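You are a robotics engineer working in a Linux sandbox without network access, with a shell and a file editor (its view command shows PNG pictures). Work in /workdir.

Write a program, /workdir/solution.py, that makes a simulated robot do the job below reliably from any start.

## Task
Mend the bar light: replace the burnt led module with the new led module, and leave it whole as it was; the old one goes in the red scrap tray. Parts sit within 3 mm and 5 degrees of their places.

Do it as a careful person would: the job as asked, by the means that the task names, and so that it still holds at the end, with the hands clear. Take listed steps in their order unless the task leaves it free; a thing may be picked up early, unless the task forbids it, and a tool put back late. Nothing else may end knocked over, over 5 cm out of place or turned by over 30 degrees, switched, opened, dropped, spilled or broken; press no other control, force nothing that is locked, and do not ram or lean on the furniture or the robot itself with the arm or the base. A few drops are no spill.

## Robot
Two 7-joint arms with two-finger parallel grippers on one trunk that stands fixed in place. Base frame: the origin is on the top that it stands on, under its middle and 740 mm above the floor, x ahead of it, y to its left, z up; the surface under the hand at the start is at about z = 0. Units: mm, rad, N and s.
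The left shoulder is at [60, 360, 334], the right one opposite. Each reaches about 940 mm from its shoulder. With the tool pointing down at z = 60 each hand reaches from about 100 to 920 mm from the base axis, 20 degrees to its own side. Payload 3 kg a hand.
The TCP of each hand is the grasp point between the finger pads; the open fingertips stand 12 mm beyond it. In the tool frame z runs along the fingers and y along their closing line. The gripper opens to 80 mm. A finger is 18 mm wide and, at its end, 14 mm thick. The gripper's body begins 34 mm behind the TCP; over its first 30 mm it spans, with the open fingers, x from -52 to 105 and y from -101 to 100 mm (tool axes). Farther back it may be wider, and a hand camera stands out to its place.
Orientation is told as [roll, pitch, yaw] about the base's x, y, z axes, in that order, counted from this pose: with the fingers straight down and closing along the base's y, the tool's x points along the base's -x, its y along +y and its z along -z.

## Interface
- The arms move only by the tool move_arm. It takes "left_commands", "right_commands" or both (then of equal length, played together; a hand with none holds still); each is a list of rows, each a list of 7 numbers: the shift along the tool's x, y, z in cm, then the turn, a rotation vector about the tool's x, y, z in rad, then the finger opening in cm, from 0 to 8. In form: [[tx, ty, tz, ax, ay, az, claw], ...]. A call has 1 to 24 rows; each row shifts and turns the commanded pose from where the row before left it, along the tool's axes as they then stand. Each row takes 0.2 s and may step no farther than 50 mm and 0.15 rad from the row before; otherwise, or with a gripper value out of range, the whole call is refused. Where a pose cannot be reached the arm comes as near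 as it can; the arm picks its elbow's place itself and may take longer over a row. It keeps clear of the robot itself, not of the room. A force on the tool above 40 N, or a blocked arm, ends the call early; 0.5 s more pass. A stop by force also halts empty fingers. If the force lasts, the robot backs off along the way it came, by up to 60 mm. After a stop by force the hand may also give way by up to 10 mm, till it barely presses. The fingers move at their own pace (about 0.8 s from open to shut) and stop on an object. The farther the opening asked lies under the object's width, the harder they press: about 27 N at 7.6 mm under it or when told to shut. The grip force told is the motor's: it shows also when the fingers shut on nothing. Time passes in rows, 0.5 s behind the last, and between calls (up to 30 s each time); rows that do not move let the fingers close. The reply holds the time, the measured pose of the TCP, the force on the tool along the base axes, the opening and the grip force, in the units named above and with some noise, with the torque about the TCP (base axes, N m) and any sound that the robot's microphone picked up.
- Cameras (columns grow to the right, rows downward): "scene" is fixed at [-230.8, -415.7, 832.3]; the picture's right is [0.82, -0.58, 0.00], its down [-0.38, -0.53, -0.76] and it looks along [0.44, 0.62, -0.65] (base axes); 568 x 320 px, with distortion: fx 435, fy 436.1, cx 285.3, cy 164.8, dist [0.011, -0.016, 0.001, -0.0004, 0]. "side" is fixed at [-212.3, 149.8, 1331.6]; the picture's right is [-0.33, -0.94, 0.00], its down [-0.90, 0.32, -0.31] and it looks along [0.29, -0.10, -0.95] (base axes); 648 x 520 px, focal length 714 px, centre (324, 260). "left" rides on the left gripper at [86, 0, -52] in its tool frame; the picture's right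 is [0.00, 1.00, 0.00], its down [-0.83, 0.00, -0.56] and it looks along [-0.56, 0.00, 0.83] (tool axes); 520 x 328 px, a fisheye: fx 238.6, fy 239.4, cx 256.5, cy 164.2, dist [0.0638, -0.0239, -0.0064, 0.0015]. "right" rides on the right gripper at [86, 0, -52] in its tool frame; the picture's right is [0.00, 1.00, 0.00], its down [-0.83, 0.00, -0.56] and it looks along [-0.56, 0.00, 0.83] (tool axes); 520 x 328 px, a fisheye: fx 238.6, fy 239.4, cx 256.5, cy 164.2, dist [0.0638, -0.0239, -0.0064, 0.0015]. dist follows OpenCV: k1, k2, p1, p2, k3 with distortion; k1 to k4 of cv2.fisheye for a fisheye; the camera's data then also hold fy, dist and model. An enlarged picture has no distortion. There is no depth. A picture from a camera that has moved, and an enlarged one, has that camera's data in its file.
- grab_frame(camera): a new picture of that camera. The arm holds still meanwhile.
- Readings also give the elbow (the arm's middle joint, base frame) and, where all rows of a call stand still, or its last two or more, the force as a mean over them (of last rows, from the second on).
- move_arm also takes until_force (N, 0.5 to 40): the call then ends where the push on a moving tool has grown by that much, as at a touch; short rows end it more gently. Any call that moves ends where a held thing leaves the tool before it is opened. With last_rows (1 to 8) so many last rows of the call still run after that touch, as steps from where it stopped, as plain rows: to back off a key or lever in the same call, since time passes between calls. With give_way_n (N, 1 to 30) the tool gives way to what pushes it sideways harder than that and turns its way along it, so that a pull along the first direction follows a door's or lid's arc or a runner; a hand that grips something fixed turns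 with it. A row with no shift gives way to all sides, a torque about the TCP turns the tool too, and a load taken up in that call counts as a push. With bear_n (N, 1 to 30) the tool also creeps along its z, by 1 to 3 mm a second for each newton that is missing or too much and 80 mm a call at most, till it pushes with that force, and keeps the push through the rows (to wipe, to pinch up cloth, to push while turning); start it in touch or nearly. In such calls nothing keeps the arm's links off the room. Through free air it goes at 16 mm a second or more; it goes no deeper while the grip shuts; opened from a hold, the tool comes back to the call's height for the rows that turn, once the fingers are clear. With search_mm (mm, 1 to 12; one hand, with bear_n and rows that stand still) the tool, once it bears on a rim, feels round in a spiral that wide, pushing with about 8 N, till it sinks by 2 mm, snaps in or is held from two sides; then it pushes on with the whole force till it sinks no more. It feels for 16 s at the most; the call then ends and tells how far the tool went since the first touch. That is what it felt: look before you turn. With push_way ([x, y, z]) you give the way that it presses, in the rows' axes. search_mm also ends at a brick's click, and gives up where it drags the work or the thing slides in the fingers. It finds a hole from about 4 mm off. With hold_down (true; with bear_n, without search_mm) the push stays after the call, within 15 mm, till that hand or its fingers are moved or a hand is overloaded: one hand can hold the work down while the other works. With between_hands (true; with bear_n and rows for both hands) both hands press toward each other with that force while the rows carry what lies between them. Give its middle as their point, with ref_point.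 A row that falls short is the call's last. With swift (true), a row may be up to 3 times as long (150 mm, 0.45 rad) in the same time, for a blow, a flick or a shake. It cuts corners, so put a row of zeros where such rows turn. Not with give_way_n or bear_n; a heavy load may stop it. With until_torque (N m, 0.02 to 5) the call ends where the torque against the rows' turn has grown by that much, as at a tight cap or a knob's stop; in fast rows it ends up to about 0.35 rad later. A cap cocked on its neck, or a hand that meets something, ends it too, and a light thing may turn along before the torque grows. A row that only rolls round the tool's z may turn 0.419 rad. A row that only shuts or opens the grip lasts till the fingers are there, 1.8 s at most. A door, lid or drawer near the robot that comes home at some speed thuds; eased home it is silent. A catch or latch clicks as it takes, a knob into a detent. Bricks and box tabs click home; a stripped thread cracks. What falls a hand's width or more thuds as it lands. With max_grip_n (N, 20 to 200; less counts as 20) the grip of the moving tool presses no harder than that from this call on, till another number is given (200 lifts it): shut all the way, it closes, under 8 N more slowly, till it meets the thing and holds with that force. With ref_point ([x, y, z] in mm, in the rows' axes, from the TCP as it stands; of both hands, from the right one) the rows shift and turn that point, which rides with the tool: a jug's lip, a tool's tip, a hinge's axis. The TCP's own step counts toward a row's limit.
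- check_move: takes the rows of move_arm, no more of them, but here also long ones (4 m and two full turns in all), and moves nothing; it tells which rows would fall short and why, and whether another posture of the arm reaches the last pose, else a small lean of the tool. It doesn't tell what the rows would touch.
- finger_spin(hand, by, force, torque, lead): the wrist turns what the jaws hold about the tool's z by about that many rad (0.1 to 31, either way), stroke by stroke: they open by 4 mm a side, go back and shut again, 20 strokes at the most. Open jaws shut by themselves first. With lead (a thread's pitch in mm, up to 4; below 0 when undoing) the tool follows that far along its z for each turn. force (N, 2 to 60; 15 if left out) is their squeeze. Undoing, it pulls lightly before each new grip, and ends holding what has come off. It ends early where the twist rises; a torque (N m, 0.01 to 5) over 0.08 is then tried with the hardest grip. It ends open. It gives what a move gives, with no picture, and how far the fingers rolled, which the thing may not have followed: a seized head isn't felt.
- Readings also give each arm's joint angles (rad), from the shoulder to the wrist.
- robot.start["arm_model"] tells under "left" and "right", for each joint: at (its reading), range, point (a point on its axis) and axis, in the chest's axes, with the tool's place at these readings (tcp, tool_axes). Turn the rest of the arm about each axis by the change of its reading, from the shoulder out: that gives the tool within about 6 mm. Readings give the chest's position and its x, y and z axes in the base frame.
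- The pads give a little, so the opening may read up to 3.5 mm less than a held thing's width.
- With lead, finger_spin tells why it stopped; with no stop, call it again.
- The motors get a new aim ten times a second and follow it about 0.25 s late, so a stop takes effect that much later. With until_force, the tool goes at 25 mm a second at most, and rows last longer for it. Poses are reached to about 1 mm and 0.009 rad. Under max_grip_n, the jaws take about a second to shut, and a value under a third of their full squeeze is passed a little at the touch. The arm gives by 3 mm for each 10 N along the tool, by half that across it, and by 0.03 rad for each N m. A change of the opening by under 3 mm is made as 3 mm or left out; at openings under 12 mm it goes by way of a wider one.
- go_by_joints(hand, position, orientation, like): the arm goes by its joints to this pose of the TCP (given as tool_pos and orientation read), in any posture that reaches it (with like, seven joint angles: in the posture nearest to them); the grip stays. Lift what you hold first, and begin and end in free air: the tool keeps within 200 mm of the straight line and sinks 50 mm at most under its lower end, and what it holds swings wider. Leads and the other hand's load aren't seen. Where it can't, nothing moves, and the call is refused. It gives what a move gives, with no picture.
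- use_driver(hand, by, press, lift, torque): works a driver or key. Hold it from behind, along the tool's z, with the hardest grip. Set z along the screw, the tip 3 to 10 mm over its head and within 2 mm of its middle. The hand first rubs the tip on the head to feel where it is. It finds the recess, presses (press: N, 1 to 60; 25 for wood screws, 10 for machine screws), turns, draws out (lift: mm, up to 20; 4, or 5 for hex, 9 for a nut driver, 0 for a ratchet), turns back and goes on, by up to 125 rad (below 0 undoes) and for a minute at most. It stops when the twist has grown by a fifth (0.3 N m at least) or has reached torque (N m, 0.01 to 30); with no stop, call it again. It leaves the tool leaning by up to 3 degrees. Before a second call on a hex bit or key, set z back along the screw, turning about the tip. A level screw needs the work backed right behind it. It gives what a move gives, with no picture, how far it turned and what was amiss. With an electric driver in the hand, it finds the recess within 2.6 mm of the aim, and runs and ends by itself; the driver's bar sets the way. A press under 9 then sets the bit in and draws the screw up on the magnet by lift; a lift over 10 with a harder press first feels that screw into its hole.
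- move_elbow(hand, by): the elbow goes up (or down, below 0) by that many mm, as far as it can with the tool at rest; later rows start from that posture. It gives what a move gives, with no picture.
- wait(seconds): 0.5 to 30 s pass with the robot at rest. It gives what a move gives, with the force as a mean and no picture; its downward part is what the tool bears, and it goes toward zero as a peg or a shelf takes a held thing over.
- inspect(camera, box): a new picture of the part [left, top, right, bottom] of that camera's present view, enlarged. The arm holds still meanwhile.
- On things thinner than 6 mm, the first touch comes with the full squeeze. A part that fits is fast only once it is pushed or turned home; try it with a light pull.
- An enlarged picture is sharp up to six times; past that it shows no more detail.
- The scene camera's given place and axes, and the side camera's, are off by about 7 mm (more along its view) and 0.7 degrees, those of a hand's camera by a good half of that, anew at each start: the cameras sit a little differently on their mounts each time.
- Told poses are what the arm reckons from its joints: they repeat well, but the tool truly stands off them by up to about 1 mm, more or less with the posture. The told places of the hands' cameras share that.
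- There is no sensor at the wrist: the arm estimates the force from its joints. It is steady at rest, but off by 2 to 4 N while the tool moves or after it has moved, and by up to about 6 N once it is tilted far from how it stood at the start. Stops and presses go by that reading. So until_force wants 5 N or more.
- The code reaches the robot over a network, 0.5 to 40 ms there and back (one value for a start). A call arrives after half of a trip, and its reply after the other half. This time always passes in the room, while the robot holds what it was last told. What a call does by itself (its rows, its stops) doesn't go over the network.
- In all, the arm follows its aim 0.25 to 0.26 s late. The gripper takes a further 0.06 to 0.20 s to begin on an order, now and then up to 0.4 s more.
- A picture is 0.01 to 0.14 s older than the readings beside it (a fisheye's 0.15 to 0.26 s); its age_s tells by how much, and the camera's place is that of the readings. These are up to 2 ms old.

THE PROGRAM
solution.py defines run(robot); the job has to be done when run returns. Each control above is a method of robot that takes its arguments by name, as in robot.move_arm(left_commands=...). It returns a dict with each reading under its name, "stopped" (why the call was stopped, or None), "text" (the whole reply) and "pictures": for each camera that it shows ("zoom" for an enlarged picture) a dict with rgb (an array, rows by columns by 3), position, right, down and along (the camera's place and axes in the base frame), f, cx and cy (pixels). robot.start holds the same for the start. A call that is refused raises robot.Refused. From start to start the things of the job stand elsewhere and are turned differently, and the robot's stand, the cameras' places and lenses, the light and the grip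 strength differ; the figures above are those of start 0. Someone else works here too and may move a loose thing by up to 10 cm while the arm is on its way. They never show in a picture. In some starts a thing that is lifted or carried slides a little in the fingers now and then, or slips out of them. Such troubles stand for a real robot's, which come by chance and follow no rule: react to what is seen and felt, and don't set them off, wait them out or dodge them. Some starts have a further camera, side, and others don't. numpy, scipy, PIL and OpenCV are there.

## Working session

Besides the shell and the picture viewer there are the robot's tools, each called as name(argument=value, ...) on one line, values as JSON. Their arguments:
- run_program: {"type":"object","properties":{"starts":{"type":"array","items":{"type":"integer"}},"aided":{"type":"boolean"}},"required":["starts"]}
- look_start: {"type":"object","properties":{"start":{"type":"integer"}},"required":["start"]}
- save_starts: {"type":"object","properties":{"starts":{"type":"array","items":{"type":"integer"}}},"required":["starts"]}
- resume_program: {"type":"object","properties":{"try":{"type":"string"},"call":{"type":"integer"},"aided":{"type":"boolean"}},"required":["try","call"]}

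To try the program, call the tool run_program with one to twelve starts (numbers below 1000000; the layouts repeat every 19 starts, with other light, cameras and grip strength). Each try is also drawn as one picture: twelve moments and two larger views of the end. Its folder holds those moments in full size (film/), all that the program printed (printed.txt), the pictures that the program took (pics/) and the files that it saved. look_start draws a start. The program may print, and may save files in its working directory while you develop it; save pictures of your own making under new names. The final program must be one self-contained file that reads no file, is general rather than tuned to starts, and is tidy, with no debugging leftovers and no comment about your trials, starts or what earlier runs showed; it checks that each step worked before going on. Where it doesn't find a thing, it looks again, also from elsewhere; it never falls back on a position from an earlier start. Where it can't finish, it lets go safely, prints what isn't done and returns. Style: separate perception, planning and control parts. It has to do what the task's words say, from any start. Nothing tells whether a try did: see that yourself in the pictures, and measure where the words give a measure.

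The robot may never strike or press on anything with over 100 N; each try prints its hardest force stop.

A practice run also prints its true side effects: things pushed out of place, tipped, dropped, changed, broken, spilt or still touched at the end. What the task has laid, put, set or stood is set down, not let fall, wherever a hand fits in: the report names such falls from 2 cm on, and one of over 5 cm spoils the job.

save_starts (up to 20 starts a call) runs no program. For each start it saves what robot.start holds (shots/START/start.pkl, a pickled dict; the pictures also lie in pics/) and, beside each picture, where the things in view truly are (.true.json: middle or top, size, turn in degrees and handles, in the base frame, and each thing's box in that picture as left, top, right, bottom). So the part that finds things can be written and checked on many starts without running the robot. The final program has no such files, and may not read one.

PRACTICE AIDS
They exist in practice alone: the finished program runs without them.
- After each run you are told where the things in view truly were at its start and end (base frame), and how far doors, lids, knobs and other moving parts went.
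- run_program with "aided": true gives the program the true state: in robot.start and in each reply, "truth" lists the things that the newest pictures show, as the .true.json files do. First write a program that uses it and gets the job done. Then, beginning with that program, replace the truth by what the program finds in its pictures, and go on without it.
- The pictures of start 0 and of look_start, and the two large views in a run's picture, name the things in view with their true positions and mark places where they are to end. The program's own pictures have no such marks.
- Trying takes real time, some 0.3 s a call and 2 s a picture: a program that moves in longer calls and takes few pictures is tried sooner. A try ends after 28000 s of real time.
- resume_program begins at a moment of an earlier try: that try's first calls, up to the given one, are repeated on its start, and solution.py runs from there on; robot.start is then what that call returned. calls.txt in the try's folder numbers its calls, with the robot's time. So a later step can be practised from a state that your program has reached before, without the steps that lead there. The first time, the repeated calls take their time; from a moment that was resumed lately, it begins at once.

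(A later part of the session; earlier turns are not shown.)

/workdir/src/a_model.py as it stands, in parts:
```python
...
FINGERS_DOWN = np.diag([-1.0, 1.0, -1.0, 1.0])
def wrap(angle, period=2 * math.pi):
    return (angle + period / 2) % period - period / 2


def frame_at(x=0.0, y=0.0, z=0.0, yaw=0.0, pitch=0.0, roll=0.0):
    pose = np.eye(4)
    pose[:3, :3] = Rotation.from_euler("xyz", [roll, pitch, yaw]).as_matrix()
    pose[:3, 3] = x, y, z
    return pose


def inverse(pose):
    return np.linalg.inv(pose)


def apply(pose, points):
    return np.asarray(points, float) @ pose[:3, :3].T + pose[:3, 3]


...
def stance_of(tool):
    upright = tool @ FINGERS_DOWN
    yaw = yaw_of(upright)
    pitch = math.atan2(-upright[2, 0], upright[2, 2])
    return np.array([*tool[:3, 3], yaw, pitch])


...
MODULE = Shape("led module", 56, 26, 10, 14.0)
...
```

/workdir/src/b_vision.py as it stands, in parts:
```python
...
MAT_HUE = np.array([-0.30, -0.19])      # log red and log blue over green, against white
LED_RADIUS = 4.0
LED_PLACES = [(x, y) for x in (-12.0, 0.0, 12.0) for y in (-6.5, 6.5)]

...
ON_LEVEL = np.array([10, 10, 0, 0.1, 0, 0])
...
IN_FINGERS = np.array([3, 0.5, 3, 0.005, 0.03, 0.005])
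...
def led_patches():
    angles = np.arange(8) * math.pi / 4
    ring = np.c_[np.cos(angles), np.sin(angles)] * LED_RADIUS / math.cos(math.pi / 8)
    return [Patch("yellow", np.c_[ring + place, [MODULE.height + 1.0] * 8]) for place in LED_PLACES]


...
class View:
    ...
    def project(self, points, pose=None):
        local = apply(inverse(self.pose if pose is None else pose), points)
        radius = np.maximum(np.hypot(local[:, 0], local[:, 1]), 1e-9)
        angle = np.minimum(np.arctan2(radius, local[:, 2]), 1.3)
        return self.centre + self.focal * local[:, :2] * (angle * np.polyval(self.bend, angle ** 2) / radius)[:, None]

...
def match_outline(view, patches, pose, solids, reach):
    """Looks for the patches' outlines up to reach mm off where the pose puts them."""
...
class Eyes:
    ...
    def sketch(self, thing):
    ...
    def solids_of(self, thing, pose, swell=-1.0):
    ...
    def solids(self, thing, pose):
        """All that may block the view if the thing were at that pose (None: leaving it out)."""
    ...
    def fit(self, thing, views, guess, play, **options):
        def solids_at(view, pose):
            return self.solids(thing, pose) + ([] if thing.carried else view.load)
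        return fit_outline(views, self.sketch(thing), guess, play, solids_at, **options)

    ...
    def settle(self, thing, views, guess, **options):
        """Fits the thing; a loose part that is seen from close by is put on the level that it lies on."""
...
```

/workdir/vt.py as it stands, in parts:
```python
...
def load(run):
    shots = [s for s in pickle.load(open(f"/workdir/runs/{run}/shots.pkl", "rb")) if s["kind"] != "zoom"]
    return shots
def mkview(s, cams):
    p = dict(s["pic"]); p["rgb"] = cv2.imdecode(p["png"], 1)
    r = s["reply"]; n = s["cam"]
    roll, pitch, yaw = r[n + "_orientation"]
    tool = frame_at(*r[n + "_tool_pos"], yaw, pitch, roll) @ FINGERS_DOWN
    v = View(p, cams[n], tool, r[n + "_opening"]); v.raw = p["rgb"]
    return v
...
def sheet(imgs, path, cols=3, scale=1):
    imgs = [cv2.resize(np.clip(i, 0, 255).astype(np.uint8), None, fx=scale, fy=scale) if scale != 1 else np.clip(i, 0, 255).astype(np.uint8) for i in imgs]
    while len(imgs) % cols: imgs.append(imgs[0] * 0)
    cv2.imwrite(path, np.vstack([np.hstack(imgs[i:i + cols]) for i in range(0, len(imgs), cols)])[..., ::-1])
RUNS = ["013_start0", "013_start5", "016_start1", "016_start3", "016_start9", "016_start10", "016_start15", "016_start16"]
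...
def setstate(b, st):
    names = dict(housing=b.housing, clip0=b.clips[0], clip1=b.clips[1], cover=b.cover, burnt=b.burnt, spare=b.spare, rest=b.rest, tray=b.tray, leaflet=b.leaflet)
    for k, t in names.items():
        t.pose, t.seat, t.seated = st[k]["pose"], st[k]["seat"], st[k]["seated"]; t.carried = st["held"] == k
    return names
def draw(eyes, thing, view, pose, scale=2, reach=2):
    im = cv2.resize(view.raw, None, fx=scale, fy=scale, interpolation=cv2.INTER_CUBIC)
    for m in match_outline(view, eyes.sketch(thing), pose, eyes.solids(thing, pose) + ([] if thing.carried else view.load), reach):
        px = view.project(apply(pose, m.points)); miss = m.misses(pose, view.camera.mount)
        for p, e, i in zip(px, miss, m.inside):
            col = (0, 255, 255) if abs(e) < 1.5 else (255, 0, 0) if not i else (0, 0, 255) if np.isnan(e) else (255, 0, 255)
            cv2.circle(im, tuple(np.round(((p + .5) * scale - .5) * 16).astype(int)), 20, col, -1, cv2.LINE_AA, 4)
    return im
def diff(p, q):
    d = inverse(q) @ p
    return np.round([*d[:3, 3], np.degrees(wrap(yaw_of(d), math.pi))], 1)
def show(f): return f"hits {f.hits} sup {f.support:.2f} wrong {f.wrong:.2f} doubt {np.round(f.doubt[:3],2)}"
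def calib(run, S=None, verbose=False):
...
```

View /workdir/v/a.png

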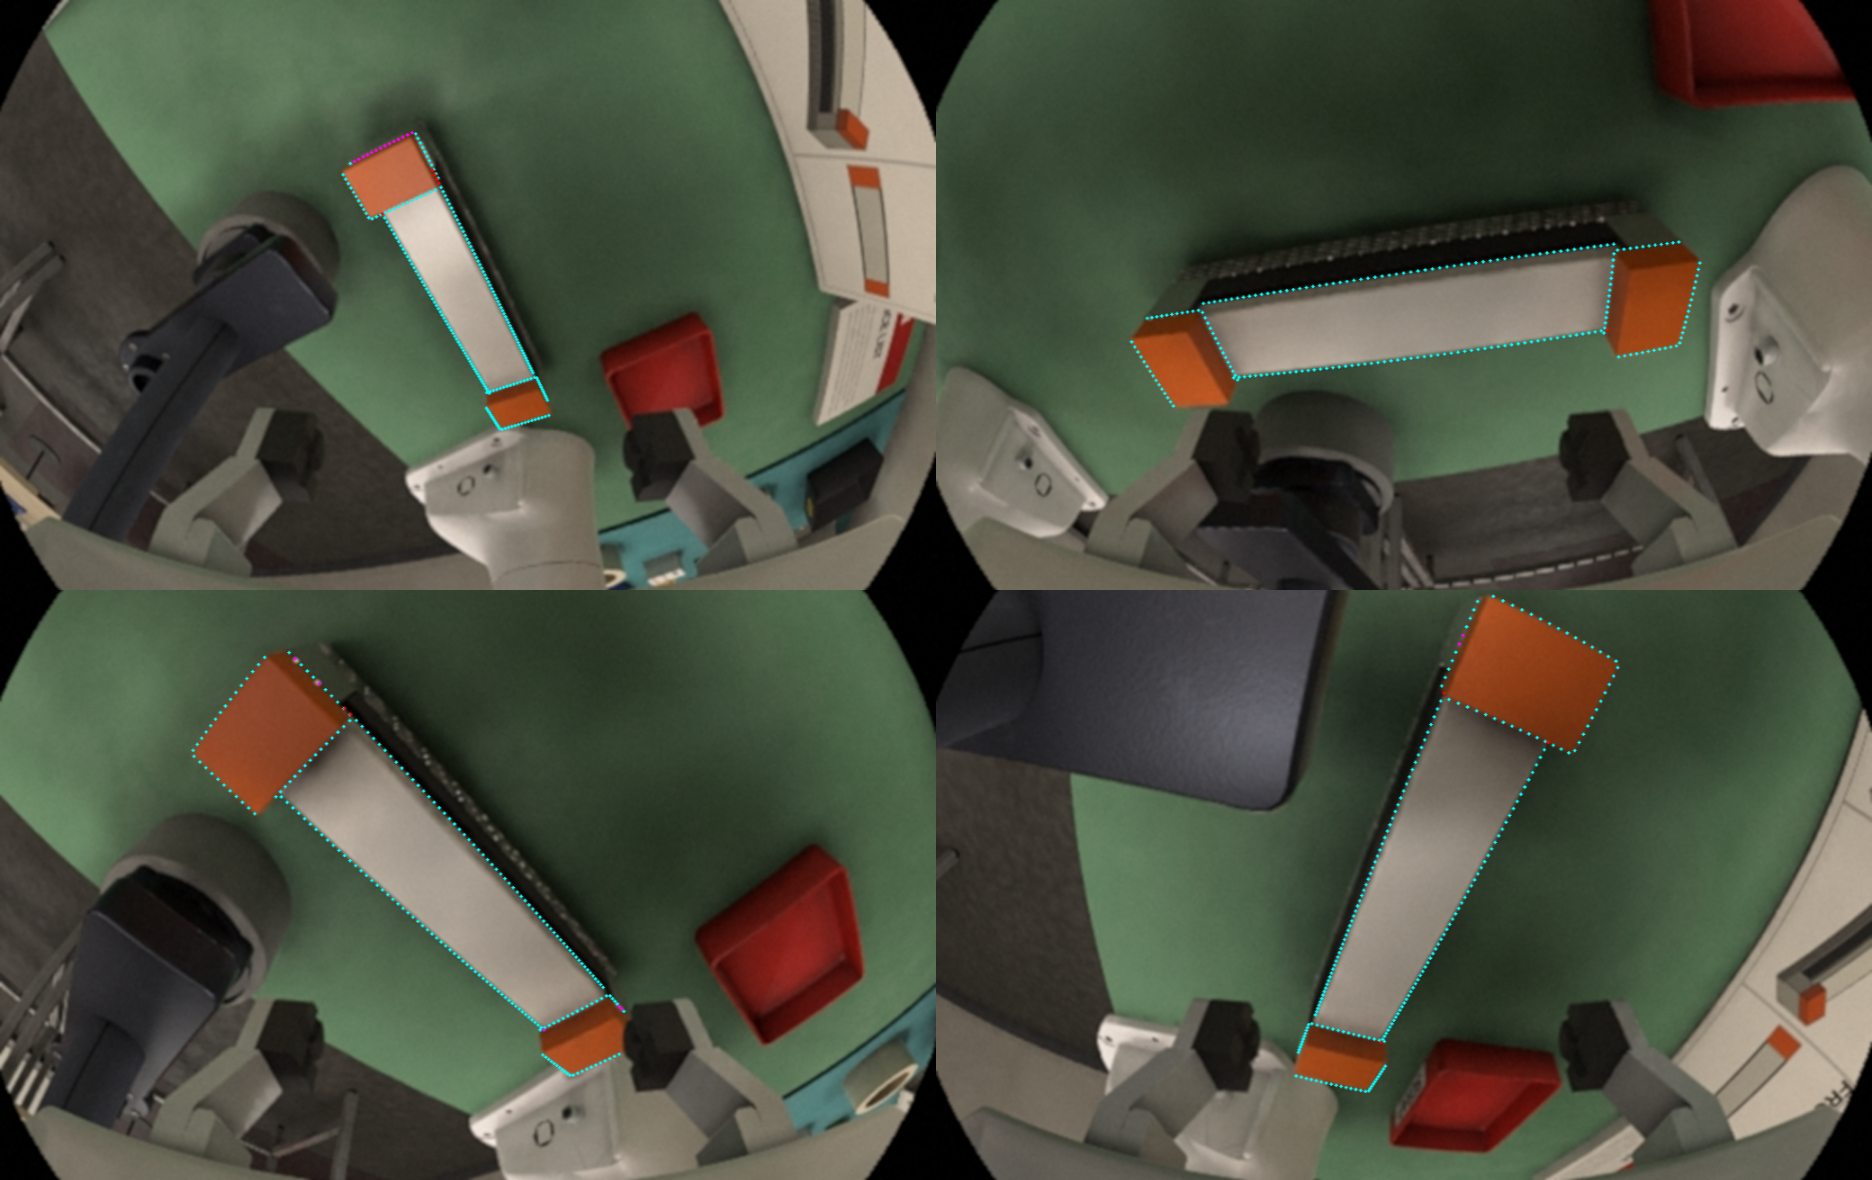

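```bash
cd /workdir && sed -i 's/^MOUNT_PLAY = .*/MOUNT_PLAY = np.array([3.5, 3.5, 7, 0.007, 0.007, 0.007])/' src/b_vision.py && cat > /tmp/t4.py <<'E'
exec(open('/workdir/vt.py').read())
rows=[]; tiles=[]
for run in RUNS:
    S=load(run); eyes,_=calib(run,S); b=eyes.bench
    for s in S:
        st=s["state"]
        if st["cover"]["seated"] or st["burnt"]["seat"] is None or st["held"]=="cover": continue
        setstate(b,st); v=mkview(s,eyes.cameras)
        if st["held"]: v.load=eyes.solids_of(b.spare if st["held"]=="spare" else b.burnt, v.tool@st["in_hand"],3)
        loc=apply(inverse(b.housing.pose),v.pose[:3,3])
        if abs(loc[0])>130 or abs(loc[1])>80 or loc[2]>150: continue
        # geometry fit: pose + pitch_x, pitch_y, radius, z ; housing width
        f=eyes.fit(b.housing,[v],b.housing.pose,ON_LEVEL)
        ms=list(match_outline(v,eyes.sketch(b.housing),f.pose,eyes.solids(b.housing,f.pose)+v.load,2.5))
        y=[m for m in ms if m.colour=="yellow"]
        if not y or len(y[0].points)<40: continue
        m=y[0]; P=m.points; slot=np.round(P[:,0]/60)*60; lx=np.round((P[:,0]-slot)/12); ly=np.sign(P[:,1]); off=P[:,:2]-np.c_[slot+12*lx,6.5*ly]
        sm=[k for k in ms if k.colour=="solid"][0]
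        def res(p):
            pose=f.pose@frame_at(p[0],p[1],0,p[2]/100)
            Q=np.c_[slot+p[3]*lx+off[:,0]*p[5]/4,p[4]*ly+off[:,1]*p[5]/4,P[:,2]*0+p[6]]
            R=sm.points.copy(); R[:,1]*=p[7]/22
            return np.nan_to_num(np.r_[((v.project(apply(pose,Q))-m.edges)*m.normals).sum(1),((v.project(apply(pose,R))-sm.edges)*sm.normals).sum(1),(p[6]-27)*0.3])
        r=least_squares(res,[0,0,0,12,6.5,4,27,22],loss="cauchy",f_scale=0.7)
        print(run,s["n"],show(f),diff(f.pose,b.housing.pose),np.round(r.x[3:],2))
        if len(tiles)<4 and s["n"]%3==0: tiles.append(draw(eyes,b.housing,v,f.pose))
sheet(tiles,"/workdir/v/a.png",2,0.9)
E
python3 /tmp/t4.py
```

```text
013_start0 129 hits 181 sup 0.74 wrong 0.14 doubt [0.19 0.06 0.  ] [-1.1  0.2  0.   0. ] [11.    5.96  3.36 26.   21.85]
013_start0 136 hits 101 sup 0.69 wrong 0.22 doubt [0.2  0.09 0.  ] [-0.5  0.2  0.   0.1] [11.42  6.19  3.53 22.7  21.91]
013_start0 166 hits 70 sup 0.69 wrong 0.23 doubt [0.2 0.2 0. ] [-1.1 -0.1  0.   0.4] [10.44  5.65  3.18 30.36 21.82]
013_start0 173 hits 181 sup 0.74 wrong 0.09 doubt [0.2  0.06 0.  ] [-0.9  0.1  0.   0.4] [11.01  5.96  3.35 25.93 21.84]
016_start1 113 hits 180 sup 0.69 wrong 0.18 doubt [0.2  0.05 0.  ] [-0.4  0.7  0.   0. ] [11.    6.01  3.33 26.15 21.98]
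016_start1 120 hits 79 sup 0.56 wrong 0.30 doubt [0.21 0.14 0.  ] [ 0.3  0.6  0.  -0. ] [11.35  6.19  3.44 23.89 21.92]
016_start3 123 hits 178 sup 0.79 wrong 0.15 doubt [0.21 0.05 0.  ] [-0.5 -0.5  0.  -0. ] [11.03  5.97  3.29 26.21 22.03]
016_start3 130 hits 75 sup 0.71 wrong 0.22 doubt [0.2  0.15 0.  ] [-0.3 -0.3  0.  -0.1] [11.03  5.96  3.34 26.08 22.  ]
016_start3 158 hits 74 sup 0.72 wrong 0.20 doubt [0.2  0.15 0.  ] [-0.2 -0.7  0.   0.1] [10.88  5.93  3.27 27.03 21.97]
016_start3 164 hits 173 sup 0.77 wrong 0.16 doubt [0.2  0.06 0.  ] [-0.6 -0.5  0.   0.3] [11.07  6.03  3.29 25.69 22.02]
016_start9 127 hits 181 sup 0.78 wrong 0.18 doubt [0.18 0.05 0.  ] [ 0.7 -0.4  0.   0.3] [11.    5.99  3.41 26.15 21.86]
016_start9 134 hits 73 sup 0.63 wrong 0.25 doubt [0.21 0.15 0.  ] [ 0.2 -0.2  0.   0.3] [ 9.61  5.26  2.98 35.74 21.87]
016_start9 184 hits 75 sup 0.55 wrong 0.27 doubt [0.2  0.16 0.  ] [-0.  -0.2  0.   0.3] [11.41  6.24  3.53 23.24 21.87]
016_start9 190 hits 176 sup 0.71 wrong 0.19 doubt [0.21 0.05 0.  ] [ 0.8 -0.5  0.   0.3] [11.02  6.    3.4  26.09 21.86]
016_start15 141 hits 165 sup 0.75 wrong 0.23 doubt [0.19 0.06 0.  ] [1.7 0.2 0.  0.3] [11.01  5.99  3.39 25.8  21.78]
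016_start15 148 hits 65 sup 0.66 wrong 0.28 doubt [0.19 0.19 0.  ] [1.  0.2 0.  0.3] [10.84  5.9   3.35 27.07 21.77]
016_start15 151 hits 136 sup 0.54 wrong 0.24 doubt [0.18 0.11 0.  ] [ 1.4  0.3  0.  -0.6] [11.04  6.    3.38 25.8  21.92]
016_start15 157 hits 126 sup 0.52 wrong 0.19 doubt [0.19 0.1  0.  ] [ 2.  -0.1  0.   0. ] [11.11  6.04  3.39 25.87 22.04]
```

View /workdir/v/a.png

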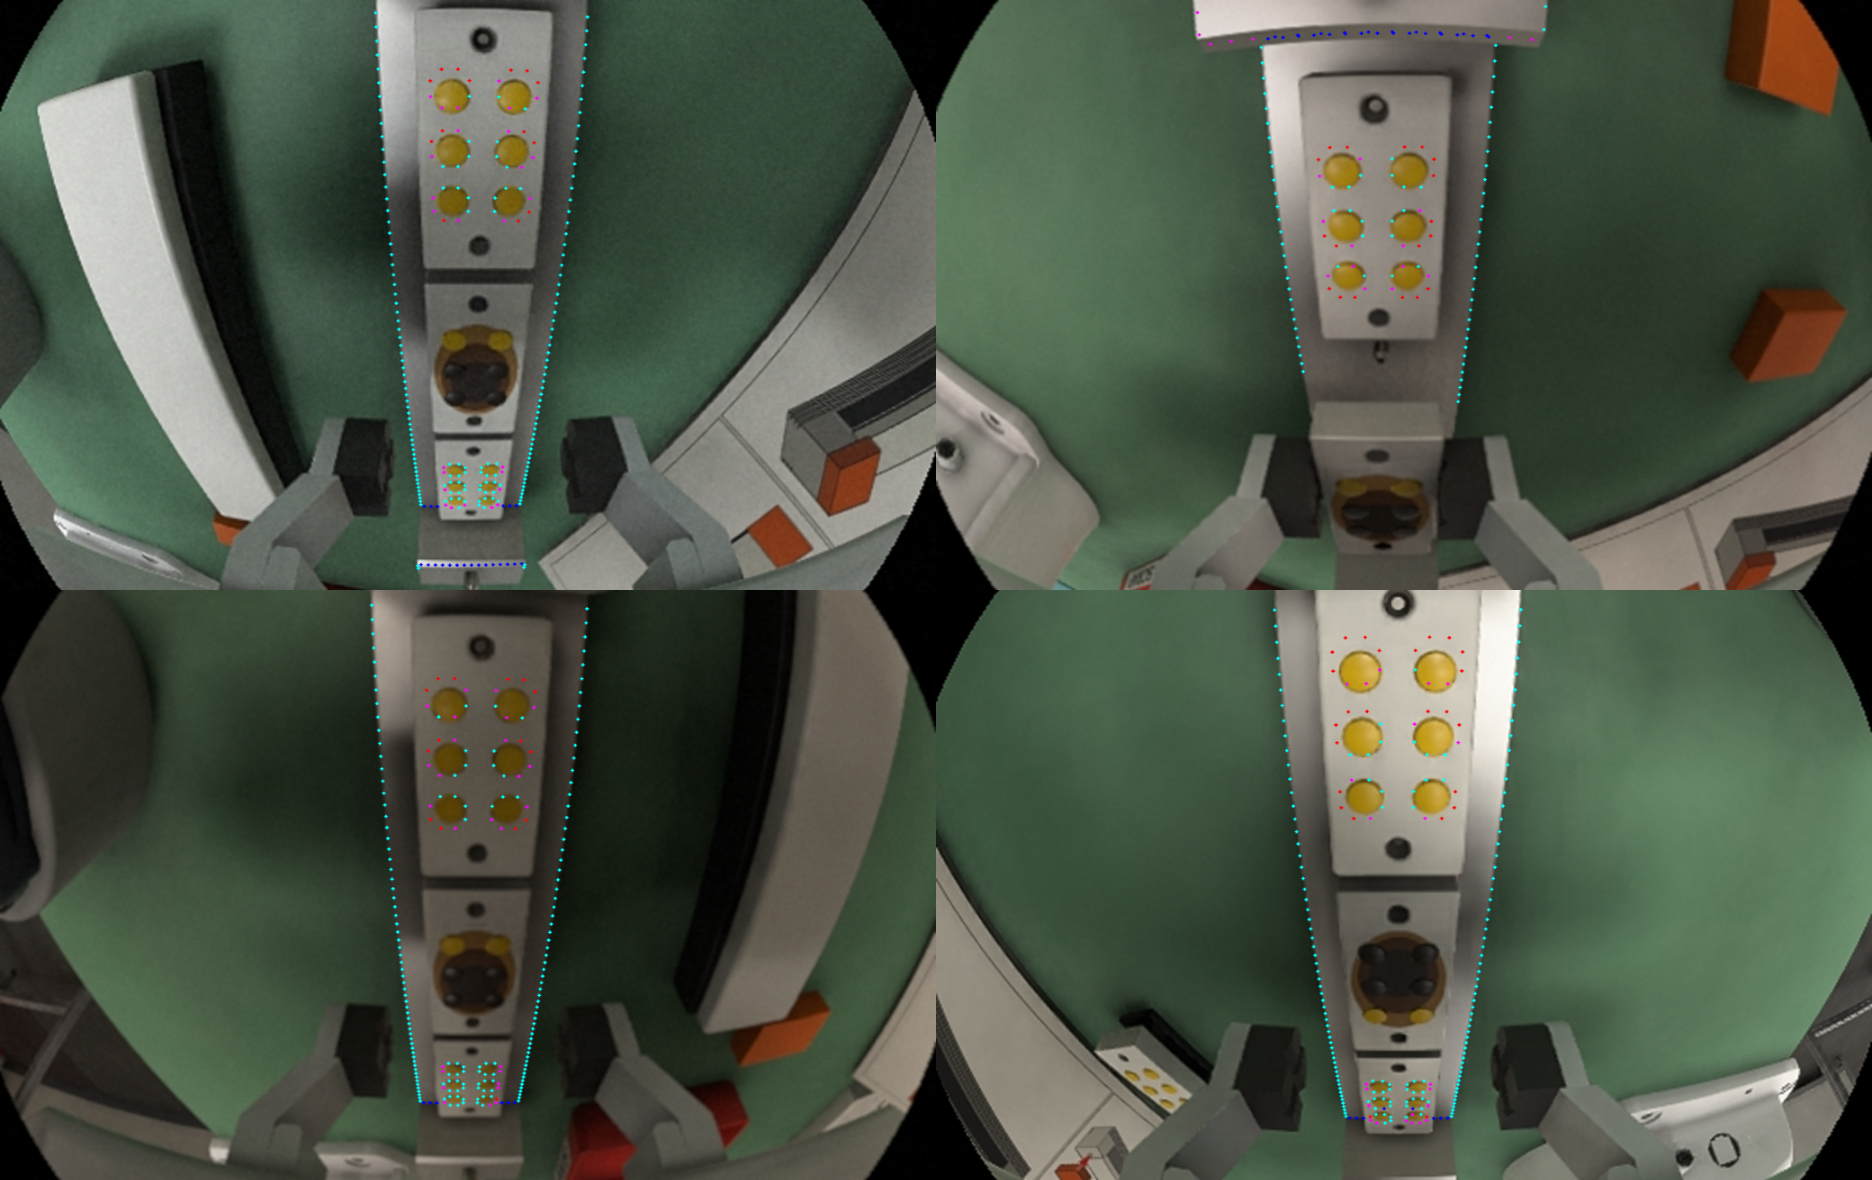

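```bash
cd /workdir && python3 - <<'E'
s=open('src/b_vision.py').read()
s=s.replace("LED_RADIUS = 4.0","LED_RADIUS = 3.35").replace("for x in (-12.0, 0.0, 12.0) for y in (-6.5, 6.5)","for x in (-11.0, 0.0, 11.0) for y in (-6.0, 6.0)").replace("[MODULE.height + 1.0] * 8","[MODULE.height] * 8")
open('src/b_vision.py','w').write(s)
E
cat >> vt.py <<'E'
TN = dict(housing="bar light housing", clip0="end clip", clip1="end clip", cover="glare frame", burnt="burnt led module", spare="led module", tray="red scrap tray", leaflet="leaflet")
def true_pose(s, key, near):
    c = [t for t in s["truth"] or [] if t["name"] == TN[key]]
    if not c: return None
    t = min(c, key=lambda t: np.hypot(*(np.array(t["centre"][:2]) - near[:2, 3])))
    p = frame_at(t["centre"][0], t["centre"][1], t["centre"][2] - t["size"][2] / 2, math.radians(t["yaw"]))
    if key == "leaflet":
        p = frame_at(t["centre"][0], t["centre"][1], 0, -1.57 + wrap(math.radians(t["yaw"]) + 1.57, math.pi)) @ frame_at(0, -96.5)
    return p
E
cat > /tmp/t5.py <<'E'
exec(open('/workdir/vt.py').read())
import collections
stats=collections.defaultdict(list); tiles=[]
for run in RUNS:
    S=load(run); eyes,_=calib(run,S); b=eyes.bench
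    for s in S:
        st=s["state"]
        if "survey" in s["stack"]: continue
        names=setstate(b,st); v=mkview(s,eyes.cameras); held=st["held"]
        kind=s["stack"].split("/")[-2]
        if held:
            part=names[held]; g=v.tool@st["in_hand"]; v.load=eyes.solids_of(part,g,3)
            f=eyes.fit(part,[v],g,IN_FINGERS); tp=true_pose(s,held,g)
            d=diff(f.pose,g); pit=np.degrees(stance_of(inverse(g)@f.pose@FINGERS_DOWN)[4])
            stats[("hold",held[:4],kind)].append((f,np.r_[d[:3],pit],run,s["n"]))
        for key,thing in names.items():
            if key in("rest","leaflet") or thing.pose is None or thing.seated or key==held: continue
            tp=true_pose(s,key,thing.pose)
            if tp is None: continue
            loc=apply(inverse(v.tool),tp[:3,3])
            if (np.hypot(*loc[:2])>(125 if key=="housing" else 50)) or (key=="housing" and abs(apply(inverse(tp),v.tool[:3,3])[1])>(60 if held=="cover" else 12)): continue
            f=eyes.settle(thing,[v],thing.pose@frame_at(2,-2,0,0.01))
            state="" if key!="housing" else "cov%d"%b.cover.seated
            stats[(key[:4]+state,str(held)[:4],kind)].append((f,diff(f.pose,tp),run,s["n"]))
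for k,L in sorted(stats.items()):
    D=np.array([l[1] for l in L]); F=[l[0] for l in L]
    print(k,len(L),"hits",min(f.hits for f in F),"sup %.2f"%min(f.support for f in F),"wrong %.2f"%max(f.wrong for f in F),"doubt",np.max([f.doubt[:3] for f in F],0).round(1),"mean",D.mean(0).round(1),"max",abs(D).max(0).round(1))
    for f,d,run,n in L:
        if not f.sound or abs(d[:3]).max()>2.2: print("     ",run,n,show(f),d.round(1))
E
python3 /tmp/t5.py
```

```text
('burn', 'None', 'confirm') 16 hits 43 sup 0.77 wrong 0.21 doubt [0.2 0.1 0. ] mean [1.3 0.5 0.  0. ] max [8.6 2.3 0.  0.7]
      013_start0 146 hits 43 sup 0.77 wrong 0.19 doubt [0.2  0.11 0.  ] [ 4.9 -0.4  0.   0.4]
      016_start3 139 hits 43 sup 0.77 wrong 0.19 doubt [0.2 0.1 0. ] [ 7.9 -0.4  0.   0. ]
      016_start9 167 hits 43 sup 0.77 wrong 0.19 doubt [0.19 0.1  0.  ] [-7.9  2.3  0.   0.7]
      016_start15 182 hits 43 sup 0.77 wrong 0.21 doubt [0.2 0.1 0. ] [8.6 0.8 0.  0.1]
('burn', 'None', 'sight') 12 hits 55 sup 0.98 wrong 0.00 doubt [0.2 0.1 0. ] mean [ 0.8  0.6  0.  -0. ] max [1.5 1.5 0.  0.7]
('clip', 'None', 'confirm') 20 hits 35 sup 0.92 wrong 0.06 doubt [0.2 0.2 0. ] mean [-0.2 -0.3 -0.5  0. ] max [3.2 1.3 0.5 0.7]
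      016_start3 255 hits 52 sup 1.00 wrong 0.00 doubt [0.19 0.17 0.  ] [-3.2 -1.3 -0.5 -0. ]
('clip', 'None', 'hunt') 1 hits 10 sup 0.19 wrong 0.38 doubt [10.   1.2  0. ] mean [ 2.4 -0.1 14.8  7.1] max [ 2.4  0.1 14.8  7.1]
      016_start3 203 hits 10 sup 0.19 wrong 0.38 doubt [9.95 1.24 0.  ] [ 2.4 -0.1 14.8  7.1]
('clip', 'None', 'sight') 7 hits 52 sup 1.00 wrong 0.00 doubt [0.2 0.2 0. ] mean [-0.5 -0.3 -0.5 -0. ] max [3.2 1.8 0.5 0.6]
      016_start3 237 hits 52 sup 1.00 wrong 0.00 doubt [0.21 0.14 0.  ] [-3.2 -1.8 -0.5  0.1]
('cove', 'None', 'confirm') 9 hits 98 sup 0.79 wrong 0.00 doubt [2.8 0.1 0. ] mean [ 0.4 -0.3  0.   0.2] max [8.4 1.4 0.  0.7]
      013_start0 195 hits 98 sup 0.88 wrong 0.00 doubt [2.84 0.08 0.  ] [-4.7  0.1  0.   0.4]
      016_start1 105 hits 101 sup 0.88 wrong 0.00 doubt [2.19 0.06 0.  ] [8.4 0.4 0.  0.2]
      016_start3 190 hits 104 sup 0.79 wrong 0.00 doubt [2.   0.08 0.  ] [ 2.5 -1.4  0.  -0.5]
      016_start9 212 hits 106 sup 0.89 wrong 0.00 doubt [2.35 0.09 0.  ] [-5.2 -0.2  0.   0.5]
('cove', 'None', 'sight') 3 hits 102 sup 0.88 wrong 0.00 doubt [2.4 0.1 0. ] mean [-2.8 -0.2  0.   0.1] max [9.  1.2 0.  0.6]
      013_start0 177 hits 102 sup 0.89 wrong 0.00 doubt [2.36 0.09 0.  ] [-9.  -0.3  0.   0.6]
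('hold', 'burn', 'approach') 16 hits 21 sup 0.57 wrong 0.09 doubt [0.7 0.2 0.5] mean [ 0.9  0.3 -0.3  0.6] max [ 2.7  2.4  3.5 11. ]
      016_start9 137 hits 21 sup 0.57 wrong 0.00 doubt [0.67 0.2  0.52] [-2.7  0.2  3.5 11. ]
      016_start9 161 hits 38 sup 0.90 wrong 0.07 doubt [0.47 0.13 0.35] [-2.3  2.4 -0.3 -0.4]
('hold', 'burn', 'pick') 17 hits 18 sup 0.43 wrong 0.09 doubt [3.  0.2 0.9] mean [ 1.9  0.2 -0.3  0.1] max [9.3 2.  3.6 1.7]
      016_start3 130 hits 18 sup 0.43 wrong 0.09 doubt [3.   0.18 0.72] [ 0.  -1.5  3.6 -0.2]
      016_start9 134 hits 22 sup 0.58 wrong 0.00 doubt [0.55 0.13 0.36] [9.3 0.2 0.1 0.1]
      016_start9 158 hits 25 sup 0.60 wrong 0.07 doubt [0.55 0.24 0.93] [-2.7  2.  -0.2  0.8]
      016_start15 148 hits 21 sup 0.55 wrong 0.00 doubt [0.49 0.12 0.34] [ 8.  -0.1 -0.9  0.7]
('hold', 'clip', 'approach') 20 hits 27 sup 0.79 wrong 0.13 doubt [1.1 0.4 0.7] mean [ 0.8  0.  -0.7  0.3] max [4.6 0.8 1.7 1.5]
      013_start5 82 hits 41 sup 0.98 wrong 0.00 doubt [0.98 0.3  0.62] [-2.9  0.5 -1.5 -0.4]
      016_start3 247 hits 42 sup 0.98 wrong 0.00 doubt [0.93 0.24 0.65] [ 4.6  0.8 -1.2  1.5]
      016_start9 94 hits 41 sup 0.95 wrong 0.00 doubt [0.68 0.21 0.25] [ 2.3  0.6 -0.4  0.2]
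      016_start16 85 hits 40 sup 0.95 wrong 0.00 doubt [1.05 0.37 0.42] [2.5 0.3 0.1 0.1]
('hold', 'clip', 'pick') 22 hits 25 sup 0.74 wrong 0.20 doubt [2.3 0.4 0.9] mean [ 1.  -0.1 -0.8  0.1] max [4.6 0.8 2.3 4.1]
      013_start0 212 hits 35 sup 0.97 wrong 0.00 doubt [0.74 0.22 0.5 ] [ 1.   0.  -2.3  1.3]
      016_start3 244 hits 40 sup 0.93 wrong 0.02 doubt [0.88 0.22 0.62] [ 4.6  0.2 -0.9  0.8]
      016_start9 91 hits 35 sup 0.81 wrong 0.13 doubt [0.71 0.23 0.27] [ 2.3  0.2 -0.4 -0.1]
      016_start16 82 hits 25 sup 0.74 wrong 0.20 doubt [2.33 0.43 0.94] [ 2.7 -0.1 -0.5  0.5]
('hold', 'clip', 'sight') 3 hits 0 sup 0.00 wrong 0.81 doubt [3.  0.5 3. ] mean [ 0.  0.  0. -0.] max [0. 0. 0. 0.]
      016_start10 100 hits 0 sup 0.00 wrong 0.81 doubt [3.  0.5 3. ] [ 0.  0.  0. -0.]
      016_start10 104 hits 0 sup 0.00 wrong 0.81 doubt [3.  0.5 3. ] [ 0. -0. -0.  0.]
      016_start15 113 hits 0 sup 0.00 wrong 0.81 doubt [3.  0.5 3. ] [ 0. -0.  0. -0.]
('hold', 'cove', 'approach') 14 hits 13 sup 0.14 wrong 0.29 doubt [3.  0.5 1.4] mean [ 0.1 -0.3 -1.5 -2.3] max [ 0.3  0.7  5.  11.6]
      016_start3 109 hits 69 sup 0.91 wrong 0.00 doubt [3.   0.13 0.2 ] [-0.  -0.5 -4.4 -1.2]
      016_start10 114 hits 13 sup 0.14 wrong 0.29 doubt [2.93 0.5  1.39] [ -0.2  -0.    0.6 -11.6]
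      016_start15 127 hits 64 sup 0.86 wrong 0.00 doubt [3.   0.12 0.17] [-0.1 -0.4 -5.   1.4]
('hold', 'cove', 'find_burnt') 13 hits 46 sup 0.66 wrong 0.02 doubt [3.  0.1 0.2] mean [-0.1  0.5 -1.8  1.8] max [0.2 0.9 1.9 1.9]
('hold', 'cove', 'hunt') 5 hits 47 sup 0.68 wrong 0.05 doubt [3.  0.1 0.2] mean [-0.1  0.8 -1.7  1.7] max [0.1 1.  2.  1.8]
('hold', 'cove', 'pick') 10 hits 55 sup 0.73 wrong 0.02 doubt [3.  0.1 0.2] mean [ 0.7 -0.2 -1.6 -0.1] max [7.1 0.8 2.  1.1]
      016_start15 120 hits 67 sup 0.93 wrong 0.00 doubt [2.29 0.11 0.11] [ 7.1 -0.5 -2.  -1.1]
('hold', 'spar', 'approach') 7 hits 60 sup 0.70 wrong 0.02 doubt [1.1 0.7 0.7] mean [ 0.5  0.5 -0.1 -0.6] max [2.4 1.4 0.9 2.9]
      016_start3 158 hits 60 sup 0.71 wrong 0.02 doubt [1.06 0.16 0.62] [ 2.4  0.2  0.2 -2.9]
('hold', 'spar', 'pick') 8 hits 66 sup 0.77 wrong 0.09 doubt [0.6 0.6 0.4] mean [-0.9  0.4 -0.4 -0.2] max [4.5 1.3 1.2 0.6]
      016_start3 155 hits 79 sup 0.85 wrong 0.07 doubt [0.64 0.11 0.38] [-4.5 -0.5 -0.4 -0.1]
('houscov0', 'None', 'confirm') 6 hits 5 sup 0.22 wrong 0.00 doubt [10.   5.9  0. ] mean [ 0.3 -0.2  0.   0.5] max [2.  1.7 0.  1.3]
      013_start0 195 hits 11 sup 0.33 wrong 0.00 doubt [9.99 0.21 0.  ] [1.9 1.7 0.  1.3]
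      016_start3 190 hits 5 sup 0.22 wrong 0.00 doubt [9.99 5.86 0.  ] [ 2.  -1.7  0.   0.7]
('houscov0', 'None', 'find_burnt') 5 hits 160 sup 0.70 wrong 0.00 doubt [0.5 0.1 0. ] mean [0.  0.1 0.  0.2] max [1.5 0.9 0.  0.5]
('houscov0', 'None', 'sight') 5 hits 215 sup 0.86 wrong 0.01 doubt [0.1 0.1 0. ] mean [0.1 0.1 0.  0.1] max [0.8 0.7 0.  0.3]
('houscov0', 'burn', 'pick') 5 hits 98 sup 0.78 wrong 0.00 doubt [0.1 0.2 0. ] mean [0.1 0.1 0.  0.1] max [0.8 0.6 0.  0.3]
('houscov0', 'cove', 'approach') 4 hits 0 sup 0.00 wrong 1.00 doubt [10. 10.  0.] mean [-0.7 -0.5  0.   0.4] max [3.  2.  0.  0.6]
      013_start0 109 hits 45 sup 0.75 wrong 0.00 doubt [0.15 0.17 0.  ] [-3.  -0.3  0.   0.4]
      016_start9 205 hits 0 sup 0.00 wrong 1.00 doubt [10. 10.  0.] [ 2.  -2.   0.   0.6]
('houscov0', 'cove', 'find_burnt') 13 hits 0 sup 0.00 wrong 1.00 doubt [10. 10.  0.] mean [ 1.  -0.7  0.   0.4] max [2.  2.  0.  0.6]
      016_start16 144 hits 0 sup 0.00 wrong 1.00 doubt [10. 10.  0.] [ 2.  -2.   0.   0.6]
      016_start16 150 hits 0 sup 0.00 wrong 1.00 doubt [10. 10.  0.] [ 2.  -2.   0.   0.6]
      016_start16 162 hits 0 sup 0.00 wrong 1.00 doubt [10. 10.  0.] [ 2.  -2.   0.   0.6]
      016_start16 174 hits 0 sup 0.00 wrong 1.00 doubt [10. 10.  0.] [ 2.  -2.   0.   0.6]
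      016_start16 177 hits 0 sup 0.00 wrong 1.00 doubt [10. 10.  0.] [ 2.  -2.   0.   0.6]
      016_start16 186 hits 0 sup 0.00 wrong 1.00 doubt [10. 10.  0.] [ 2.  -2.   0.   0.6]
      016_start16 189 hits 0 sup 0.00 wrong 1.00 doubt [10. 10.  0.] [ 2.  -2.   0.   0.6]
('houscov0', 'cove', 'hunt') 5 hits 0 sup 0.00 wrong 1.00 doubt [10. 10.  0.] mean [ 2.  -2.   0.   0.6] max [2.  2.  0.  0.6]
      016_start16 147 hits 0 sup 0.00 wrong 1.00 doubt [10. 10.  0.] [ 2.  -2.   0.   0.6]
      016_start16 156 hits 0 sup 0.00 wrong 1.00 doubt [10. 10.  0.] [ 2.  -2.   0.   0.6]
      016_start16 168 hits 0 sup 0.00 wrong 1.00 doubt [10. 10.  0.] [ 2.  -2.   0.   0.6]
      016_start16 180 hits 0 sup 0.00 wrong 1.00 doubt [10. 10.  0.] [ 2.  -2.   0.   0.6]
      016_start16 192 hits 0 sup 0.00 wrong 1.00 doubt [10. 10.  0.] [ 2.  -2.   0.   0.6]
('houscov0', 'cove', 'pick') 7 hits 0 sup 0.00 wrong 1.00 doubt [10. 10.  0.] mean [ 2.  -2.   0.   0.6] max [2.  2.  0.  0.6]
      013_start0 106 hits 0 sup 0.00 wrong 1.00 doubt [10. 10.  0.] [ 2.  -2.   0.   0.6]
      016_start1 96 hits 0 sup 0.00 wrong 1.00 doubt [10. 10.  0.] [ 2.  -2.   0.   0.6]
      016_start3 106 hits 0 sup 0.00 wrong 1.00 doubt [10. 10.  0.] [ 2.  -2.   0.   0.6]
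      016_start9 110 hits 0 sup 0.00 wrong 1.00 doubt [10. 10.  0.] [ 2.  -2.   0.   0.6]
      016_start10 111 hits 0 sup 0.00 wrong 1.00 doubt [10. 10.  0.] [ 2.  -2.   0.   0.6]
      016_start15 120 hits 0 sup 0.00 wrong 1.00 doubt [10. 10.  0.] [ 2.  -2.   0.   0.6]
      016_start16 101 hits 0 sup 0.00 wrong 1.00 doubt [10. 10.  0.] [ 2.  -2.   0.   0.6]
('houscov0', 'spar', 'approach') 3 hits 101 sup 0.77 wrong 0.00 doubt [0.1 0.2 0. ] mean [-0.4 -0.3  0.   0.2] max [1.3 0.7 0.  0.3]
('houscov1', 'None', 'confirm') 6 hits 45 sup 0.58 wrong 0.21 doubt [10.   0.5  0. ] mean [-2.8  0.2  0.   0.3] max [16.1  0.8  0.   0.9]
      013_start0 255 hits 63 sup 0.97 wrong 0.00 doubt [0.47 0.48 0.  ] [4.7 0.7 0.  0.9]
      016_start3 225 hits 50 sup 1.00 wrong 0.02 doubt [5.47 0.31 0.  ] [-14.    0.2   0.   -0.5]
      016_start3 255 hits 54 sup 0.98 wrong 0.00 doubt [10.01  0.4   0.  ] [-16.1  -0.8   0.   -0.1]
      016_start9 255 hits 45 sup 0.58 wrong 0.21 doubt [0.54 0.44 0.  ] [6.9 0.8 0.  0.8]
('houscov1', 'None', 'sight') 27 hits 78 sup 0.59 wrong 0.31 doubt [1.8 0.3 0. ] mean [0.2 0.3 0.  0.2] max [5.1 1.7 0.  0.8]
      013_start0 99 hits 95 sup 0.67 wrong 0.00 doubt [1.75 0.15 0.  ] [4.4 0.4 0.  0.4]
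      016_start3 99 hits 126 sup 0.81 wrong 0.00 doubt [1.73 0.11 0.  ] [-5.   0.1  0.  -0.1]
      016_start15 60 hits 136 sup 0.88 wrong 0.31 doubt [0.49 0.12 0.  ] [-1.4 -0.2  0.   0.5]
      016_start16 94 hits 107 sup 0.63 wrong 0.00 doubt [1.79 0.14 0.  ] [5.1 0.6 0.  0.2]
('houscov1', 'clip', 'approach') 6 hits 55 sup 0.53 wrong 0.10 doubt [8.2 0.4 0. ] mean [0.6 0.3 0.  0.2] max [5.4 0.8 0.  0.5]
      013_start0 215 hits 66 sup 0.72 wrong 0.00 doubt [0.46 0.36 0.  ] [-3.3  0.6  0.  -0.1]
      016_start3 216 hits 56 sup 0.53 wrong 0.10 doubt [8.24 0.35 0.  ] [ 5.4 -0.3  0.   0.1]
('houscov1', 'clip', 'pick') 16 hits 26 sup 0.30 wrong 0.00 doubt [11.4  0.5  0. ] mean [ 0.4 -0.1 -0.8  0.3] max [ 7.7  4.5 13.   2.5]
      016_start1 56 hits 61 sup 0.70 wrong 0.00 doubt [0.44 0.33 0.  ] [-2.4  0.   0.   0.2]
      016_start3 67 hits 58 sup 0.64 wrong 0.00 doubt [1.87 0.28 0.  ] [ 7.7  0.6  0.  -0.2]
      016_start10 56 hits 60 sup 0.70 wrong 0.00 doubt [0.44 0.33 0.  ] [-3.  -0.2  0.   0.2]
      016_start10 84 hits 26 sup 0.30 wrong 0.00 doubt [9.99 0.53 0.  ] [  4.4  -4.5 -13.    2.5]
      016_start16 82 hits 59 sup 0.56 wrong 0.00 doubt [0.49 0.39 0.  ] [2.8 1.  0.  0.2]
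('houscov1', 'clip', 'sight') 2 hits 54 sup 0.47 wrong 0.02 doubt [5.2 0.2 0. ] mean [-2.3 -0.4  0.   0.4] max [7.9 0.6 0.  0.8]
      016_start10 104 hits 55 sup 0.71 wrong 0.02 doubt [5.17 0.14 0.  ] [-7.9 -0.6  0.  -0. ]
      016_start15 113 hits 54 sup 0.47 wrong 0.00 doubt [1.07 0.19 0.  ] [ 3.3 -0.1  0.   0.8]
('spar', 'None', 'confirm') 7 hits 56 sup 0.54 wrong 0.00 doubt [0.2 0.2 0. ] mean [-0.   0.   0.   0.3] max [1.1 0.5 0.  0.5]
('spar', 'None', 'sight') 8 hits 104 sup 1.00 wrong 0.00 doubt [0.1 0.1 0. ] mean [-0.2 -0.1  0.   0.3] max [3.2 0.7 0.  0.5]
      016_start3 148 hits 104 sup 1.00 wrong 0.00 doubt [0.15 0.09 0.  ] [-3.2 -0.7  0.  -0.1]
('tray', 'None', 'confirm') 4 hits 43 sup 0.42 wrong 0.44 doubt [0.4 0.3 0. ] mean [ 0.1 -0.   0.   0. ] max [1.9 2.5 0.  0.5]
      016_start3 139 hits 70 sup 0.65 wrong 0.30 doubt [0.08 0.11 0.  ] [-0.  -1.7  0.  -0.2]
      016_start9 167 hits 52 sup 0.50 wrong 0.44 doubt [0.38 0.32 0.  ] [ 1.9 -0.3  0.   0.5]
      016_start15 182 hits 43 sup 0.42 wrong 0.42 doubt [0.19 0.26 0.  ] [-1.   2.5  0.  -0.1]
('tray', 'burn', 'approach') 4 hits 40 sup 0.40 wrong 0.41 doubt [0.3 3.1 0. ] mean [ 0.  -0.1  0.   0.4] max [1.9 3.3 0.  0.7]
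      016_start3 133 hits 76 sup 0.70 wrong 0.28 doubt [0.09 0.1  0.  ] [-0.  -2.   0.  -0.1]
      016_start9 161 hits 40 sup 0.40 wrong 0.41 doubt [0.27 3.07 0.  ] [ 1.9 -1.   0.   0.7]
      016_start15 176 hits 58 sup 0.55 wrong 0.32 doubt [0.15 0.21 0.  ] [-1.2  3.3  0.   0.5]
```

```bash
cd /workdir && cat > /tmp/t6.py <<'E'
exec(open('/workdir/vt.py').read())
cases=[("013_start0",215,"housing"),("016_start3",216,"housing"),("016_start1",56,"housing"),("016_start3",67,"housing"),("016_start3",139,"burnt"),("016_start9",161,"tray")]
if len(sys.argv)>1: cases=[(a.split(":")[0],int(a.split(":")[1]),a.split(":")[2]) for a in sys.argv[1:]]
tiles=[]
for run,n,key in cases:
    S=load(run); eyes,_=calib(run,S); b=eyes.bench
    s=[x for x in S if x["n"]==n][0]; st=s["state"]; names=setstate(b,st); v=mkview(s,eyes.cameras); held=st["held"]
    if held: v.load=eyes.solids_of(names[held],v.tool@st["in_hand"],3)
    thing=names[key]
    f=eyes.fit(thing,[v],v.tool@st["in_hand"],IN_FINGERS) if key==held else eyes.settle(thing,[v],thing.pose@frame_at(2,-2,0,0.01))
    print(run,n,show(f)); tiles.append(draw(eyes,thing,v,f.pose,3)[:,330:1230])
sheet(tiles,"/workdir/v/a.png",3,0.7)
E
python3 /tmp/t6.py
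```

```text
013_start0 215 hits 66 sup 0.72 wrong 0.00 doubt [0.46 0.36 0.  ]
016_start3 216 hits 56 sup 0.53 wrong 0.10 doubt [8.24 0.35 0.  ]
016_start1 56 hits 61 sup 0.70 wrong 0.00 doubt [0.44 0.33 0.  ]
016_start3 67 hits 58 sup 0.64 wrong 0.00 doubt [1.87 0.28 0.  ]
016_start3 139 hits 43 sup 0.77 wrong 0.19 doubt [0.2 0.1 0. ]
016_start9 161 hits 40 sup 0.40 wrong 0.41 doubt [0.27 3.07 0.  ]
```

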